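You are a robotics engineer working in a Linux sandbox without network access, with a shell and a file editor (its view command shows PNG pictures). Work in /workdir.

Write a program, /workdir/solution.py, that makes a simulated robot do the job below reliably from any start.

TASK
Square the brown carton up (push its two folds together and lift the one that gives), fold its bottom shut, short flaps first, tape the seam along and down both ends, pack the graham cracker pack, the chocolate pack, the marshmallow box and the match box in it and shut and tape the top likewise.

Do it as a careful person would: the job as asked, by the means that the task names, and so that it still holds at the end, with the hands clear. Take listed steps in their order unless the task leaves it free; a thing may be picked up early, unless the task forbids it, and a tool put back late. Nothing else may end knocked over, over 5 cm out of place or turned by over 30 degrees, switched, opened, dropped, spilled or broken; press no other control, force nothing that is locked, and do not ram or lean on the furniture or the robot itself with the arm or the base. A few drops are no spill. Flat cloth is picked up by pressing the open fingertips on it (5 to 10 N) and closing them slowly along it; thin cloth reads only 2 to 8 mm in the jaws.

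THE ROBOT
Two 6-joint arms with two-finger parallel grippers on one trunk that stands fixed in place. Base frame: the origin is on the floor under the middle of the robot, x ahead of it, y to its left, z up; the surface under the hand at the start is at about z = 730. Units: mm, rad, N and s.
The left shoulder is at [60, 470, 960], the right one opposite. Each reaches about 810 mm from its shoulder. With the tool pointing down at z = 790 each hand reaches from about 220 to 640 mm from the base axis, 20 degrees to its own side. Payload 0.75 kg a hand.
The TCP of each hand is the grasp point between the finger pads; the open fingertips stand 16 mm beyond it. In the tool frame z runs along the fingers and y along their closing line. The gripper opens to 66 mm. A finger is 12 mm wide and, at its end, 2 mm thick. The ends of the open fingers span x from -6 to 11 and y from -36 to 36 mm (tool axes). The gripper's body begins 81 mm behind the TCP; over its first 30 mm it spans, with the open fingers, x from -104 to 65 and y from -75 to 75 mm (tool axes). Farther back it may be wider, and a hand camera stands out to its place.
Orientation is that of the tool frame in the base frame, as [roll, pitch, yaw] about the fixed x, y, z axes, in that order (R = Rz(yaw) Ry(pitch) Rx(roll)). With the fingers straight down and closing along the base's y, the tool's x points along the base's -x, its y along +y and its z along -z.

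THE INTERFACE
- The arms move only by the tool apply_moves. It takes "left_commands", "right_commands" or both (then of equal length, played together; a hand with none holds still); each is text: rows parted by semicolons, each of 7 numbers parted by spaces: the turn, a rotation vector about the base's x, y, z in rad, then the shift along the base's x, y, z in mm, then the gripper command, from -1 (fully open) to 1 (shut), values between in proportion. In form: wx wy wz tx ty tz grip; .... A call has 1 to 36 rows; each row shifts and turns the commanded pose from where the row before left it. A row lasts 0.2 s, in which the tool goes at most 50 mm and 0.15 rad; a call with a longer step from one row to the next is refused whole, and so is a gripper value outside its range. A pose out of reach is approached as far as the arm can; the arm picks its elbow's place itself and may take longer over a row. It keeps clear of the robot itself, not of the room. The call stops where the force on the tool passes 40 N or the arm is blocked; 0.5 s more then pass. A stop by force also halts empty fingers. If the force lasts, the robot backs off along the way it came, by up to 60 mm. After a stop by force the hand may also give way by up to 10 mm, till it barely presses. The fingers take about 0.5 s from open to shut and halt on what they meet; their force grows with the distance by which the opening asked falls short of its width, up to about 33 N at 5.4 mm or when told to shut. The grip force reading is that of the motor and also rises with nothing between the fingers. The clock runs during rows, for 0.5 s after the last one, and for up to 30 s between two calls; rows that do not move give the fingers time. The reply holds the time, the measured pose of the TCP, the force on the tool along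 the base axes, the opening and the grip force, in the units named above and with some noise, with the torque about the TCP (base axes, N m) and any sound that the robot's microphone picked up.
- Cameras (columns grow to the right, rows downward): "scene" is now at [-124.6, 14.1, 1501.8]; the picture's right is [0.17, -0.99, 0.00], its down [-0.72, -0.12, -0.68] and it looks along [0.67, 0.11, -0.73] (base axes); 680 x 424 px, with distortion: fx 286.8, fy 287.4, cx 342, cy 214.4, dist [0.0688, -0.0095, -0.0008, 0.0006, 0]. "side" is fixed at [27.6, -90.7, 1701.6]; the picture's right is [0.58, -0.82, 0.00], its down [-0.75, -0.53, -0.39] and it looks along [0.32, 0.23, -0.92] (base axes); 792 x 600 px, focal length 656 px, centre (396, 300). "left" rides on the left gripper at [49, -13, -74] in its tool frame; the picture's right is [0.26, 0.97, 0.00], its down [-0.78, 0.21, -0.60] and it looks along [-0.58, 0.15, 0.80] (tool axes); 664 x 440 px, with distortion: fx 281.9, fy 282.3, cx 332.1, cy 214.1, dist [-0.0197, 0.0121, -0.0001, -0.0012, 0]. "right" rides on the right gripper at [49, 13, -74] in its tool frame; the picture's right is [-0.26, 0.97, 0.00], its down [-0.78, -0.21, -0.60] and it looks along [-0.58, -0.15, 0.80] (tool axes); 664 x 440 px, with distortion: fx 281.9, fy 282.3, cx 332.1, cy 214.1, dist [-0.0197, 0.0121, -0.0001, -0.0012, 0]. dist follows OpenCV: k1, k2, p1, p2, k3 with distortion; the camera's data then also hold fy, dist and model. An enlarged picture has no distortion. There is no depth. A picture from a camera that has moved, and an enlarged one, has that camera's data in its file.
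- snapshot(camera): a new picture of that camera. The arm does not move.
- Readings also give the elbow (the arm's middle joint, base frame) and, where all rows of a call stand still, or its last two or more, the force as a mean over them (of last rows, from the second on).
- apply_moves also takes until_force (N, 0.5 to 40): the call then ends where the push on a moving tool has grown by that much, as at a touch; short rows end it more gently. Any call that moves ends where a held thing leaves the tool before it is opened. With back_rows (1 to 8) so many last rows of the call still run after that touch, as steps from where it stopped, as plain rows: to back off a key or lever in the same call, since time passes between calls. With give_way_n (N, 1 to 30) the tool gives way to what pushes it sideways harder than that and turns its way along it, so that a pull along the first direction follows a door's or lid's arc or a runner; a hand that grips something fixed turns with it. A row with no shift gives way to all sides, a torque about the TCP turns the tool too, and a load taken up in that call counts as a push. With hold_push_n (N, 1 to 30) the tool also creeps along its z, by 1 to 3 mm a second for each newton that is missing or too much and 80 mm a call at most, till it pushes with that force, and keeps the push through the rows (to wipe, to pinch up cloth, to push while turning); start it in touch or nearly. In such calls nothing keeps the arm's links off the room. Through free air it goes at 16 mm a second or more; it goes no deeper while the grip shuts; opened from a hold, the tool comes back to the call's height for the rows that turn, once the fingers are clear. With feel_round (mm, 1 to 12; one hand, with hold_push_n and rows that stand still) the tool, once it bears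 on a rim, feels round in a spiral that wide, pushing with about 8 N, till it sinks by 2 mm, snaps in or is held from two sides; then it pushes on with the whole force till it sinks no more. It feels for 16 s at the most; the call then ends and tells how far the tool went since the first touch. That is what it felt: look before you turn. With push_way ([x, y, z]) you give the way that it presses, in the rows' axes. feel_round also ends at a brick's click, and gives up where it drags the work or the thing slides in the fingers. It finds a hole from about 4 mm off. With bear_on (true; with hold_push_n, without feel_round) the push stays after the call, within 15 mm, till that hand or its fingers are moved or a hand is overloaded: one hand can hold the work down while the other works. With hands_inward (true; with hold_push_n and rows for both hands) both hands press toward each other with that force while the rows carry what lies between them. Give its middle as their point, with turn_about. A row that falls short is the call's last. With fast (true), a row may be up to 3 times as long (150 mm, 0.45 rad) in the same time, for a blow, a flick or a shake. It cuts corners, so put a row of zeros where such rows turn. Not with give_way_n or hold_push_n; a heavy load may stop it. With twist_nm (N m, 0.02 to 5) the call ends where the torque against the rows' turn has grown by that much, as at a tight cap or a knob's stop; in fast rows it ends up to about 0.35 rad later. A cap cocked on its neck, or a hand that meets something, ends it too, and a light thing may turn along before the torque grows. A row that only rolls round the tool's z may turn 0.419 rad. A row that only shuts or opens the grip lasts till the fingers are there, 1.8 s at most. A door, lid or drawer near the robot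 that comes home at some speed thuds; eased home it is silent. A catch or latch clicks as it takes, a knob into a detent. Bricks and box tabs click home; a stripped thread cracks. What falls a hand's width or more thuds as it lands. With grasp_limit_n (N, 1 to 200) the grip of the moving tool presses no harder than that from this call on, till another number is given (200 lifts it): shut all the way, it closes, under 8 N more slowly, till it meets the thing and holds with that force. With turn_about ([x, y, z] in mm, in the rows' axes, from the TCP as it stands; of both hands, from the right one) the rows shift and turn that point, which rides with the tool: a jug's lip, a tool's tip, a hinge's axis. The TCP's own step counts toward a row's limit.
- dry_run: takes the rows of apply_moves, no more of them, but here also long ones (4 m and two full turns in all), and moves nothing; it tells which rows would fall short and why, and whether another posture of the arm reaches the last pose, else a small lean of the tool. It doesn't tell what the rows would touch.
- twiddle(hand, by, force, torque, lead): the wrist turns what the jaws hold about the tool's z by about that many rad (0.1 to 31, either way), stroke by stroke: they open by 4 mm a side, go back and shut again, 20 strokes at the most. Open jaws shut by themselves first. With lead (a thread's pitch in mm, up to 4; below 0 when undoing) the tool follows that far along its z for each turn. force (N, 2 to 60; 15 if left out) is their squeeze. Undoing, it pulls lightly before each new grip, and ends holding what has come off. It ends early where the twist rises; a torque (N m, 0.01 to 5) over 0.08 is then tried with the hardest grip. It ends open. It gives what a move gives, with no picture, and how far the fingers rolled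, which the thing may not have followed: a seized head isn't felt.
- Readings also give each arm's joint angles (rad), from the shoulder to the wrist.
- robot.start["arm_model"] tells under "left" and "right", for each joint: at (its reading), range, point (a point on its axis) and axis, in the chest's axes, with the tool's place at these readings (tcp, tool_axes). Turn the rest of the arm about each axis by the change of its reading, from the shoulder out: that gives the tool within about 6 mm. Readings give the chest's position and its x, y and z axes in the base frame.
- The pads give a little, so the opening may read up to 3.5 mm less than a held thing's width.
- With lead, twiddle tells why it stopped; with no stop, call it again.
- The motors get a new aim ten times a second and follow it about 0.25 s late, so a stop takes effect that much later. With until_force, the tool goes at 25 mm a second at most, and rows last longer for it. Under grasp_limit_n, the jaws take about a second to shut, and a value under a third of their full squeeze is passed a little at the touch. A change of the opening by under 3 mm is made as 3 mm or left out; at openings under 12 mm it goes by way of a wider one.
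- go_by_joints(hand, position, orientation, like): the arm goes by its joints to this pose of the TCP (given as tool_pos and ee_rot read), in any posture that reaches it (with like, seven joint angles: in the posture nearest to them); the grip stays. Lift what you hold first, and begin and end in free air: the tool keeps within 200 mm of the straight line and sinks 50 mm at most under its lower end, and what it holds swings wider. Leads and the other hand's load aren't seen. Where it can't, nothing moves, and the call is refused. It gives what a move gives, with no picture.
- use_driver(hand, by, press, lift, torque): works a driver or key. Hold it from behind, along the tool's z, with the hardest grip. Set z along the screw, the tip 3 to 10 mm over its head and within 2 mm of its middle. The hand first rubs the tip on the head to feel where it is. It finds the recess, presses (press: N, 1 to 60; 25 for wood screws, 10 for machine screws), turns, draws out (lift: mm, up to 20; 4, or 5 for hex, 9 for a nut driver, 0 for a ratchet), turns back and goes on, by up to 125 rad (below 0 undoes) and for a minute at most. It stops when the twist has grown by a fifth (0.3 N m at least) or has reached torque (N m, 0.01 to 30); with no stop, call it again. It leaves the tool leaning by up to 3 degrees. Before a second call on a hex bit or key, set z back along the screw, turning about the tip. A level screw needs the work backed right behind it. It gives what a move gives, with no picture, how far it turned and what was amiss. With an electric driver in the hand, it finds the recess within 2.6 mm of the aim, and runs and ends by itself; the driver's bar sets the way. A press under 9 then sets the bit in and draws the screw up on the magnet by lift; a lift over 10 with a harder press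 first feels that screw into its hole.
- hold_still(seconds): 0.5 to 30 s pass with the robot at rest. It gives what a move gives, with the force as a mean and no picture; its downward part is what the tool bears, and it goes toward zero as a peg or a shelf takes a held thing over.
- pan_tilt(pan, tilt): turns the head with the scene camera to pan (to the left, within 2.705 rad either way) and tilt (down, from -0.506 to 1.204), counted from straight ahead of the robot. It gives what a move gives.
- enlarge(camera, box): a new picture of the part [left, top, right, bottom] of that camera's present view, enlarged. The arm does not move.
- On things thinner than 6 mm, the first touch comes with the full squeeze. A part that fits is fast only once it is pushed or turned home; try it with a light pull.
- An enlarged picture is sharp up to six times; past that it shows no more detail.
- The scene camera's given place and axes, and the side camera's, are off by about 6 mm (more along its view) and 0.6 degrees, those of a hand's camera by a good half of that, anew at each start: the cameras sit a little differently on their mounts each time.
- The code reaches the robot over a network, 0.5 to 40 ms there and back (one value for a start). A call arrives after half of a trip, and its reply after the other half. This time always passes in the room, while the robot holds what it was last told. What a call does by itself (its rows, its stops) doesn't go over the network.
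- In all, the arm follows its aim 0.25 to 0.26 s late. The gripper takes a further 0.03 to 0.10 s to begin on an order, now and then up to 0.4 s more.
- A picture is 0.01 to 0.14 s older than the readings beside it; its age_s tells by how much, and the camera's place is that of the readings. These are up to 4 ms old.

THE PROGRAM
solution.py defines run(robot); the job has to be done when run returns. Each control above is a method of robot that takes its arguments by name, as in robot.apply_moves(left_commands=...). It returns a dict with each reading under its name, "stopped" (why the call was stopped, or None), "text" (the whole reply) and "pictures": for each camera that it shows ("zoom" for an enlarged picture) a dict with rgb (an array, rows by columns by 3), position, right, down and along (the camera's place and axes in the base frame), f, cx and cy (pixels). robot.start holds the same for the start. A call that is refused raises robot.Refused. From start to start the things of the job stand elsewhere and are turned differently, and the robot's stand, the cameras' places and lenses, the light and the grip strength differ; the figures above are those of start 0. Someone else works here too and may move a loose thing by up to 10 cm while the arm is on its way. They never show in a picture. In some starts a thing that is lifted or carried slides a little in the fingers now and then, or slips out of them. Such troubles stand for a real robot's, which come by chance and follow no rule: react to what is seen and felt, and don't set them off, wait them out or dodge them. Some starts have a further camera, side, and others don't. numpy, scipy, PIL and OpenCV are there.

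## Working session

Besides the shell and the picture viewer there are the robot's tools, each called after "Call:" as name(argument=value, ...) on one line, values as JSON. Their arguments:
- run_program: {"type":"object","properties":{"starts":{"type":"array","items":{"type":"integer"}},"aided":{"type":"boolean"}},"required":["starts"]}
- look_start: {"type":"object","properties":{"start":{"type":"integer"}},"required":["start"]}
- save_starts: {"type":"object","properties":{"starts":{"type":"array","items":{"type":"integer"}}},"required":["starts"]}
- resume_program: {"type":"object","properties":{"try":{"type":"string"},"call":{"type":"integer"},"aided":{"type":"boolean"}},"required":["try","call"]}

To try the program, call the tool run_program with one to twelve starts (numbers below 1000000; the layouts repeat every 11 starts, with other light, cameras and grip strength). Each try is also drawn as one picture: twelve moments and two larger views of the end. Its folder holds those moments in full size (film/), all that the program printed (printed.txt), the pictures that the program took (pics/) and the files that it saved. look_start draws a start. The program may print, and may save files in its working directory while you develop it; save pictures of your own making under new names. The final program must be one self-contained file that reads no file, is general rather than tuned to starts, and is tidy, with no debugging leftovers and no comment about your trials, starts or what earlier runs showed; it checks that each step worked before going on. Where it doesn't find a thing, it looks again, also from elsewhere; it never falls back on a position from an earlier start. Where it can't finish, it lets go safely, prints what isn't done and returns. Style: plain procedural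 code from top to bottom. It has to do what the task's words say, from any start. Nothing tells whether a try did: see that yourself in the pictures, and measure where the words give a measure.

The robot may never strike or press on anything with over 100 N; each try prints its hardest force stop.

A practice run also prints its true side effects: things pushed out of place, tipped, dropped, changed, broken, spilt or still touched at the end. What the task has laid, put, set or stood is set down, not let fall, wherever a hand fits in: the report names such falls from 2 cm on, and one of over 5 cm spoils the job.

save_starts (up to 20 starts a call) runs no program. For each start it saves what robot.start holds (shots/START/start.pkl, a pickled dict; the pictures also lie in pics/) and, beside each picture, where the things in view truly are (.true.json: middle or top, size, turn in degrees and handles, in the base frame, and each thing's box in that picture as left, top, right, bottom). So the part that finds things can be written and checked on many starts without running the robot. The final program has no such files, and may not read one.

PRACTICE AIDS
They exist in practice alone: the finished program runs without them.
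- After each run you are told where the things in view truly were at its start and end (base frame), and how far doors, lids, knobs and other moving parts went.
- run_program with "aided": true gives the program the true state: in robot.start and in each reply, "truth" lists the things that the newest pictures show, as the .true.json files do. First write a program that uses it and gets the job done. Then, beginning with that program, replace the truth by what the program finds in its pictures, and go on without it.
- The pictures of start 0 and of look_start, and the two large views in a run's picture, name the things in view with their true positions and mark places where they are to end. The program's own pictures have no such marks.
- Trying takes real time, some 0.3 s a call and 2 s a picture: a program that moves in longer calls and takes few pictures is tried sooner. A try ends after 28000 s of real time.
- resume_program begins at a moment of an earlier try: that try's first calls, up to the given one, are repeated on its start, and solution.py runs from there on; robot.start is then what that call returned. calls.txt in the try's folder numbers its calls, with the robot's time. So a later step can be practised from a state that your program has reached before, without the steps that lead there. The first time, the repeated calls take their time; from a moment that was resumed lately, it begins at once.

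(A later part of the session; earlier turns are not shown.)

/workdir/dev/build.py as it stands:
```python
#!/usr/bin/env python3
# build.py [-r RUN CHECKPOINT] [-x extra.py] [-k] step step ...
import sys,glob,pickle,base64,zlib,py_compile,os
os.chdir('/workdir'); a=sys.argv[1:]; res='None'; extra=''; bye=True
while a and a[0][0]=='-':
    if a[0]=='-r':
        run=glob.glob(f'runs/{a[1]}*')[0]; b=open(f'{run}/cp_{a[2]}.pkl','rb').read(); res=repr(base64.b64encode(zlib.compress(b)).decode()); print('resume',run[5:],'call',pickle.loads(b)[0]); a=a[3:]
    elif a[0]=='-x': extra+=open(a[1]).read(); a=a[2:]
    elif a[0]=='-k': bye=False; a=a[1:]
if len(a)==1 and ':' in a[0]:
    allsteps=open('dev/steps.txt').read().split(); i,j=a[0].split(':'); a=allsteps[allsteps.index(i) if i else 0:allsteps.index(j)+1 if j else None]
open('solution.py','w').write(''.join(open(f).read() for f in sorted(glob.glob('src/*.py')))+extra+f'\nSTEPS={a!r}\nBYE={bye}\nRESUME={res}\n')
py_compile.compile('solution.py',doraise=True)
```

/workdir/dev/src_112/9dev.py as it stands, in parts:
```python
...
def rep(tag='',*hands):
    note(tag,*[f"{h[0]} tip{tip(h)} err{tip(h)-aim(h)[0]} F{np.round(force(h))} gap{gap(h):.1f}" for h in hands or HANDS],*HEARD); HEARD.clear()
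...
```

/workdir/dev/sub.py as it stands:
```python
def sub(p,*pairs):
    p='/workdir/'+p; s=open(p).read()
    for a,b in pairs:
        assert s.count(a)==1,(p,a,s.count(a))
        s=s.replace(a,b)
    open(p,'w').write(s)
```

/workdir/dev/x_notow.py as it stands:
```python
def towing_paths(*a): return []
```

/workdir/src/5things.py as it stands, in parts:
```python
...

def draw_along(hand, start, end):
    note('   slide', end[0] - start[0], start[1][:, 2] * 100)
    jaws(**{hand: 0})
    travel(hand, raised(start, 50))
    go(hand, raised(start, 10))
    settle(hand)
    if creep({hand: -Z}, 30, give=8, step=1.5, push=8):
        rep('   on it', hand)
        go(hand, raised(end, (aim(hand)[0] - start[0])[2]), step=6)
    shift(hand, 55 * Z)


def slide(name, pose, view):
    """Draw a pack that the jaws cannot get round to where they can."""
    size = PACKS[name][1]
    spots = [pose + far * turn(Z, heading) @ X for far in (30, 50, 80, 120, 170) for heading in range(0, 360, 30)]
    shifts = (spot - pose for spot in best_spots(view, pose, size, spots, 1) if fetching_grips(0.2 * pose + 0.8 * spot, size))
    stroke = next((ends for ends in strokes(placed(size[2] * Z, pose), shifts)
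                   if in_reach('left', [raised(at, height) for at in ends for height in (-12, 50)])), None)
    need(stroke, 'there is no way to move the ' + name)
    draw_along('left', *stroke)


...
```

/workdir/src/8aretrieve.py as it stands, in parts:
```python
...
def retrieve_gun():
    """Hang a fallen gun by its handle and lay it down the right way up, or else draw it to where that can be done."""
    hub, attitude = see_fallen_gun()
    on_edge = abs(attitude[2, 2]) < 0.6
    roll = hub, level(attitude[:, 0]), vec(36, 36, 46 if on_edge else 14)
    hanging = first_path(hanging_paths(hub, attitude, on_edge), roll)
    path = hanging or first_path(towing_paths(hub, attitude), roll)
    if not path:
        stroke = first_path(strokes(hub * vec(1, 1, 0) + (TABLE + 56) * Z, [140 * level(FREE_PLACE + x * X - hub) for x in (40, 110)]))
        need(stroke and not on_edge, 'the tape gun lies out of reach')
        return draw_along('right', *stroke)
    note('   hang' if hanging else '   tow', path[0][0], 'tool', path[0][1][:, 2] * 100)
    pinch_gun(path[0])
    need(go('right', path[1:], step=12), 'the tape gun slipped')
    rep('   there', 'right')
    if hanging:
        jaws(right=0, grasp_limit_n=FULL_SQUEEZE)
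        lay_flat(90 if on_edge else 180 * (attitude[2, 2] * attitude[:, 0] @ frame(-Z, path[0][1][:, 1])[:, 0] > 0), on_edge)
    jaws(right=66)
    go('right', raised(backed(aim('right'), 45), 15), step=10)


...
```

```bash
cd /workdir; cat $(ls -d runs/*_start1 | tail -1)/log.txt | cut -c1-200; python3 dev/build.py -r 112_start2 fold_flaps -x dev/x_notow.py "take_over('right')" "withdraw('right')" "note(bring_gun(GUN_AT_HAND))" "find_box()"
```

```text
== take_over('right') call 271 t 607.0
== withdraw('right') call 272 t 607.8
== note(bring_gun(GUN_AT_HAND)) call 273 t 608.5
   locate scene red [ 669.8 -273.6  107.3] [1.  0.9 0.6] 228 [80.  0.  0.]
   TROUBLE Trouble('the tape gun lies where it cannot be slid') need:126 < shove_gun:893 < <lambda>:1534
   fit [8.3 7.2 7.6 6.9 7.7 7.5] [ 650.4 -241.4  757.7  105.9    0.4    0.8] None call 281
   fit [7.9 6.2 6.5 6.6 5.1 6.6] [ 655.2 -238.5  753.9  104.3    1.2   -0.5] None call 287
   slide [ -88.8 -108.3    0. ] [ 36.4  44.4 -81.9]
   on it r tip[ 661.4 -236.5  790.3] err[ 4.3 -0.3  9.3] F[-5. -2.  8.] gap0.0
   locate scene red [ 599.7 -368.2  129.9] [0.5 0.5 0.3] 419 [81.  0.  0.]
   TROUBLE Trouble('a pose is out of reach') need:126 < travel:418 < take:863 < shove_gun:894 < <lambda>:1534
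   fit [10.1  8.2  9.6  9.3  7.6  7.8] [ 573.7 -347.9  757.1 -229.7   -1.6   -0.1] None call 318
   fit [8.4 6.7 7.4 7.5 5.  6.3] [ 570.4 -346.   760.1  129.3   -1.6    0.5] None call 324
   slide [ -91.  -106.4    0. ] [ 37.3  43.6 -81.9]
   on it r tip[ 577.2 -342.9  790.6] err[4.9 0.8 8.1] F[-1. -1.  8.] gap0.0
   locate scene red [ 523.  -438.1 -187.7] [0.5 0.4 0.3] 337 [82.  1.  0.]
   locate right red [ 517.2 -437.8 -187.4] [0.3 0.4 0.2] 386 [79.  1.  0.]
   locate right red [ 517.3 -436.4 -188.5] [0.5 0.5 0.3] 359 [84.  1.  0.]
   took r tip[ 578.5 -428.4  742.9] err[-0.8 -0.9 -0.1] F[-4. -0.  3.] gap21.7
   gun [ 517.3 -436.4 -188.5] ([525.0, -435.0, 759.0], 172.0, 0)
   unreachable right [ 576.6 -420.7  743.2] [ 0.  0. -1.] [0.09, 0.84, 1.28, 0.0, 1.02, -2.97]
   TROUBLE Trouble('a pose is out of reach') need:126 < move:289 < go:294 < shove_gun:897 < <lambda>:1534
   fit [9.9 7.4 8.  7.9 7.1 6.9] [ 484.2 -441.9  757.7 -547.3    1.8    1.5] None call 381
   fit [8.  5.9 6.1 5.8 4.7 5.5] [ 484.6 -440.8  757.7 -188.1    0.7   -1. ] ([525.0, -436.0, 759.0], 172.0, 0, [620.0, -433.0, 759.0]) call 387
   hang [ 649.1 -438.5  742.1] tool [ 25.6  -3.7 -96.6]
   pinch r tip[ 651.2 -439.8  744.8] err[ 2.2 -1.3  2.7] F[-4.  0.  3.] gap22.0
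   T  C[377, -50, 861] yaw170 tilt90 rbf=90 fbf=90 bbf=90 lbf=90 ftf=-4 lw=90
   there r tip[ 449.6 -440.7 1050.7] err[-0.4 -0.7 -4.3] F[-6.  0. -7.] gap22.0
   laid r tip[ 412.2 -554.5  784.7] err[ 1.  -1.  -0.1] F[-3.  4.  0.] gap21.7
   T  C[377, -50, 861] yaw170 tilt90 rbf=90 fbf=90 bbf=90 lbf=90 ftf=-4 lw=90
   locate scene red [ 467.5 -431.8   67.3] [0.4 0.4 0.3] 419 [93.  1.  0.]
   locate right red [ 463.2 -429.2   64.7] [0.5 0.6 0.2] 225 [83.  0.  0.]
   locate right red [ 463.1 -429.3   65. ] [0.4 0.4 0.2] 272 [86.  0.  0.]
   took r tip[ 455.2 -491.7  743. ] err[ 1.1 -0.5  0. ] F[-5. -0.  2.] gap21.7
   gun [ 463.1 -429.3   65. ] ([468.0, -434.0, 759.0], 66.0, 0)
   locate scene red [ 510.9 -421.4  -37.9] [0.5 0.4 0.2] 354 [89.  1.  0.]
[ 510.9 -421.4  -37.9]
== find_box() call 432 t 869.7
   box scene [ 361.  -131.2  -10.5] [1.  0.6 0.3] [107, 62] 467 1 true [ 363. -130.] -10 bbf=90 btf=5 fbf=90 ftf=-4 lbf=90 lw=90 rbf=90 rw=90
== end call 433 t 869.7
resume 112_start2 call 361
```

Call:
resume_program(try="112_start2", call=442, aided=true)

```text
start 2: the program ran to its end; ended at 1097 s after 228 calls; force stops 0; side effects: campfire box back bottom is still touched; campfire box front bottom is still touched; picture: runs/120_start2/film.png
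truly, at the start (base frame, mm): brown carton middle [439.0, -80.0, 732.0], turned -119.0 degrees; graham cracker pack middle [489.0, 311.0, 750.0], turned 13.0 degrees; brown carton inside top [400.0, -59.0, 813.0], turned -119.0 degrees; chocolate pack middle [403.0, 165.0, 743.0], turned -96.0 degrees; marshmallow box middle [642.0, 262.0, 751.0], turned 76.0 degrees; match box middle [525.0, 90.0, 743.0], turned -6.0 degrees; brown carton back bottom flap middle [283.0, -177.0, 741.0], turned to 0.0 degrees (shut 90.0, open 0.0); brown carton left bottom flap middle [379.0, -7.0, 738.0], turned to 0.0 degrees (shut 90.0, open 0.0); brown carton right bottom flap middle [269.0, -210.0, 735.0], turned to -0.0 degrees (shut 90.0, open 0.0); brown carton front bottom flap middle [359.0, -36.0, 732.0], turned to 0.0 degrees (shut 90.0, open 0.0); brown carton back wall middle [363.0, -221.0, 741.0], turned to 178.0 degrees (shut 90.0, open 0.0); brown carton left wall middle [456.0, -49.0, 738.0], turned to 2.0 degrees (shut 90.0, open 0.0); brown carton back top flap middle [443.0, -264.0, 741.0], turned to 0.0 degrees (shut 90.0, open 0.0); brown carton front top flap middle [519.0, -124.0, 732.0], turned to 0.0 degrees (shut 90.0, open 0.0); brown carton left top flap middle [533.0, -91.0, 738.0], turned to 0.0 degrees (shut 90.0, open 0.0)
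truly, at the end (base frame, mm): brown carton middle [382.0, -43.0, 861.0], turned 168.0 degrees; graham cracker pack middle [489.0, 311.0, 750.0], turned 13.0 degrees; brown carton inside top [365.0, -123.0, 906.0], turned 168.0 degrees; chocolate pack middle [380.0, 229.0, 743.0], turned -89.0 degrees; marshmallow box middle [602.0, 430.0, 751.0], turned 0.0 degrees; match box middle [540.0, 208.0, 743.0], turned 1.0 degrees; brown carton right bottom flap middle [289.0, -108.0, 908.0], turned to 90.0 degrees (shut 90.0, open 0.0); brown carton front bottom flap middle [374.0, -83.0, 912.0], turned to 90.3 degrees (shut 90.0, open 0.0); brown carton back bottom flap middle [354.0, -163.0, 912.0], turned to 90.3 degrees (shut 90.0, open 0.0); brown carton right wall middle [249.0, -99.0, 861.0], turned to 88.6 degrees (shut 90.0, open 0.0); brown carton back wall middle [345.0, -202.0, 861.0], turned to 91.4 degrees (shut 90.0, open 0.0); brown carton left bottom flap middle [438.0, -137.0, 908.0], turned to 90.0 degrees (shut 90.0, open 0.0); brown carton right top flap middle [249.0, -99.0, 774.0], turned to 0.0 degrees (shut 90.0, open 0.0); brown carton left wall middle [478.0, -146.0, 861.0], turned to 88.6 degrees (shut 90.0, open 0.0); brown carton front top flap middle [382.0, -41.0, 770.0], turned to -2.0 degrees (shut 90.0, open 0.0); brown carton back top flap middle [346.0, -201.0, 770.0], turned to 2.5 degrees (shut 90.0, open 0.0)
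truly, parts that move: brown carton back bottom flap turns from 90 (shut) to 0 (open) degrees: 0 at the start, -14.8 to 90.3 on the way, 90.3 at the end; brown carton left bottom flap turns from 90 (shut) to 0 (open) degrees: 0 at the start, 0 to 143.5 on the way, 90 at the end; brown carton right bottom flap turns from 90 (shut) to 0 (open) degrees: -0 at the start, -0 to 143 on the way, 90 at the end; brown carton front bottom flap turns from 90 (shut) to 0 (open) degrees: 0 at the start, 0 to 90.3 on the way, 90.3 at the end; brown carton back wall turns from 90 (shut) to 0 (open) degrees: 178 at the start, 45 to 178 on the way, 91.4 at the end; brown carton left wall turns from 90 (shut) to 0 (open) degrees: 2 at the start, 2 to 135 on the way, 88.6 at the end; brown carton back top flap turns from 90 (shut) to 0 (open) degrees: 0 at the start, -1 to 3.4 on the way, 2.5 at the end; brown carton front top flap turns from 90 (shut) to 0 (open) degrees: 0 at the start, -2.9 to 3.4 on the way, -2 at the end
Going after the tape gun, as the tape gun is not in sight.
Going after the tape gun, as the tape gun is not in sight.
Going after the tape gun, as the tape gun is not in sight.
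Going after the tape gun, as the tape gun is not in sight.
Going after the tape gun, as a pose is out of reach.
Going after the tape gun, as the tape gun is not in sight.
Going after the tape gun, as the tape gun is not in sight.
Going after the tape gun, as the tape gun is not in sight.
```

```bash
cd /workdir; cat $(ls -d runs/*_start2 | tail -1)/log.txt | cut -c1-200
```

```text
== take_over('right') call 361 t 705.7
== withdraw('right') call 362 t 706.5
== note(bring_gun(GUN_AT_HAND)) call 363 t 707.2
   TROUBLE Trouble('the tape gun is not in sight') find_gun:835 < shove_gun:890 < <lambda>:1534
   fit [3.5 4.3 3.4 3.3 3.8 3.6] [ 654.1 -242.5  759.6  277.6    3.5  178.5] ([660.0, -210.0, 757.0], -83.0, 176, [666.0, -115.0, 751.0]) call 374
   fit [3.1 4.9 3.2 3.1 3.2 2.9] [ 658.3 -242.8  753.7  277.2    1.6  179.5] ([660.0, -210.0, 757.0], -83.0, 176, [666.0, -115.0, 751.0]) call 380
   slide [ -90.9 -106.5    0. ] [ 37.2  43.6 -81.9]
   on it r tip[ 658.7 -239.8  788.9] err[-1.5  0.8  0.4] F[-5. -2.  6.] gap0.0
   TROUBLE Trouble('the tape gun is not in sight') find_gun:835 < shove_gun:890 < <lambda>:1534
   fit [3.6 4.7 3.6 3.5 3.8 3.3] [ 650.1 -242.6  759.3  278.     3.4  178. ] ([660.0, -212.0, 759.0], -83.0, 180, [665.0, -117.0, 759.0]) call 409
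   fit [2.9 4.3 3.3 3.2 2.9 2.9] [ 658.3 -243.9  756.8  277.4    0.2  180.6] ([660.0, -212.0, 759.0], -83.0, 180, [665.0, -117.0, 759.0]) call 415
   slide [ -91.2 -106.2    0. ] [ 37.4  43.5 -81.9]
   on it r tip[ 662.  -243.9  788.5] err[ 1.8 -2.3  6. ] F[ 1. -0.  7.] gap0.0
   TROUBLE Trouble('the tape gun is not in sight') find_gun:835 < shove_gun:890 < <lambda>:1534
   fit [3.7 4.1 3.8 4.  3.9 4. ] [ 623.1 -290.6  755.8  -83.3    2.4  179.8] ([626.0, -256.0, 757.0], -85.0, 176, [635.0, -162.0, 751.0]) call 446
   fit [2.6 3.9 2.6 2.  2.4 2.5] [ 624.4 -292.4  755.2  276.9    2.6  177.8] ([626.0, -256.0, 757.0], -85.0, 176, [635.0, -162.0, 751.0]) call 452
   slide [ -94.2 -103.5    0. ] [ 38.6  42.4 -81.9]
   on it r tip[ 627.9 -289.7  789. ] err[1.5 0.5 5. ] F[-1. -2.  6.] gap0.0
   TROUBLE Trouble('the tape gun is not in sight') find_gun:835 < shove_gun:890 < <lambda>:1534
   fit [4.4 4.4 3.9 4.  4.2 4.1] [ 629.5 -295.4  754.3  -33.8    7.6   -0. ] ([623.0, -262.0, 759.0], -86.0, 180, [633.0, -168.0, 759.0]) call 484
   fit [2.5 4.  2.5 1.7 2.1 2.2] [ 617.1 -297.4  754.2  -85.7    4.5  175.6] ([623.0, -262.0, 759.0], -86.0, 180, [633.0, -168.0, 759.0]) call 490
   slide [ -93.2 -104.5    0. ] [ 38.2  42.8 -81.9]
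   on it r tip[ 624.6 -292.8  788.2] err[5.5 2.4 8.7] F[-3. -0.  7.] gap0.0
   unreachable right [ 529.8 -395.3  779.5] [ 0.3  0.4 -0.9] [0.0, 0.53, 1.87, 0.78, 0.53, -3.05]
   TROUBLE Trouble('a pose is out of reach') need:126 < move:289 < go:294 < draw_along:947 < retrieve_gun:1520
   TROUBLE Trouble('the tape gun is not in sight') find_gun:835 < shove_gun:890 < <lambda>:1534
   fit [4.3 4.9 4.5 4.3 4.5 4.4] [ 603.9 -308.   758.3  275.     5.7  181.5] ([609.0, -277.0, 757.0], -86.0, 176, [620.0, -182.0, 751.0]) call 523
   fit [2.3 3.8 2.2 2.1 2.1 2.2] [ 607.1 -312.3  751.1 -445.     1.   180.3] ([609.0, -277.0, 757.0], -86.0, 176, [620.0, -182.0, 751.0]) call 529
   slide [ -94.6 -103.2    0. ] [ 38.8  42.3 -81.9]
   on it r tip[ 609.7 -308.7  788.8] err[0.6 1.4 0.3] F[ 0. -1.  5.] gap0.0
   TROUBLE Trouble('the tape gun is not in sight') find_gun:835 < shove_gun:890 < <lambda>:1534
   fit [4.4 5.  4.2 3.9 4.2 4.5] [ 606.8 -311.1  754.7 -448.1    3.3  179.8] ([608.0, -279.0, 759.0], -86.0, 180, [619.0, -184.0, 759.0]) call 556
   fit [2.5 3.8 2.5 2.  2.  2.2] [ 606.2 -315.5  753.2  -84.5    0.3  179.8] ([608.0, -279.0, 759.0], -86.0, 180, [619.0, -184.0, 759.0]) call 562
   slide [ -95.5 -102.4    0. ] [ 39.1  41.9 -81.9]
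   on it r tip[ 610.5 -314.2  788.3] err[ 2.2 -0.9  4.3] F[-1.  0.  6.] gap0.0
   TROUBLE Trouble('the tape gun is not in sight') find_gun:835 < shove_gun:890 < <lambda>:1534
FAILED Trouble('the tape gun cannot be got back') bring_gun:1543 < <module>:1
   T failed C[382, -43, 861] yaw168 tilt90 rbf=90 fbf=90 bbf=90 lbf=90 lw=89 btf=2
```

```bash
cd /workdir; python3 - <<'E'
import sys; sys.path.insert(0,'dev')
from sub import sub
sub('src/5things.py',("def draw_along(hand, start, end):","def draw_along(hand, stroke, push):\n    start, end = stroke"),
("give=8, step=1.5, push=8):\n        rep('   on it', hand)","give=push, step=1.5, push=push):\n        rep('   on it', hand)"),
("draw_along('left', *stroke)","draw_along('left', stroke, 8)"))
sub('src/8aretrieve.py',("return draw_along('right', *stroke)","return draw_along('right', stroke, 12)"))
E
timeout 560 python3 -W ignore dev/mock.py 8 2>&1 | tail -5; python3 dev/build.py :
```

```text
8 ok 14 moves 25.6 s
   tight:
```

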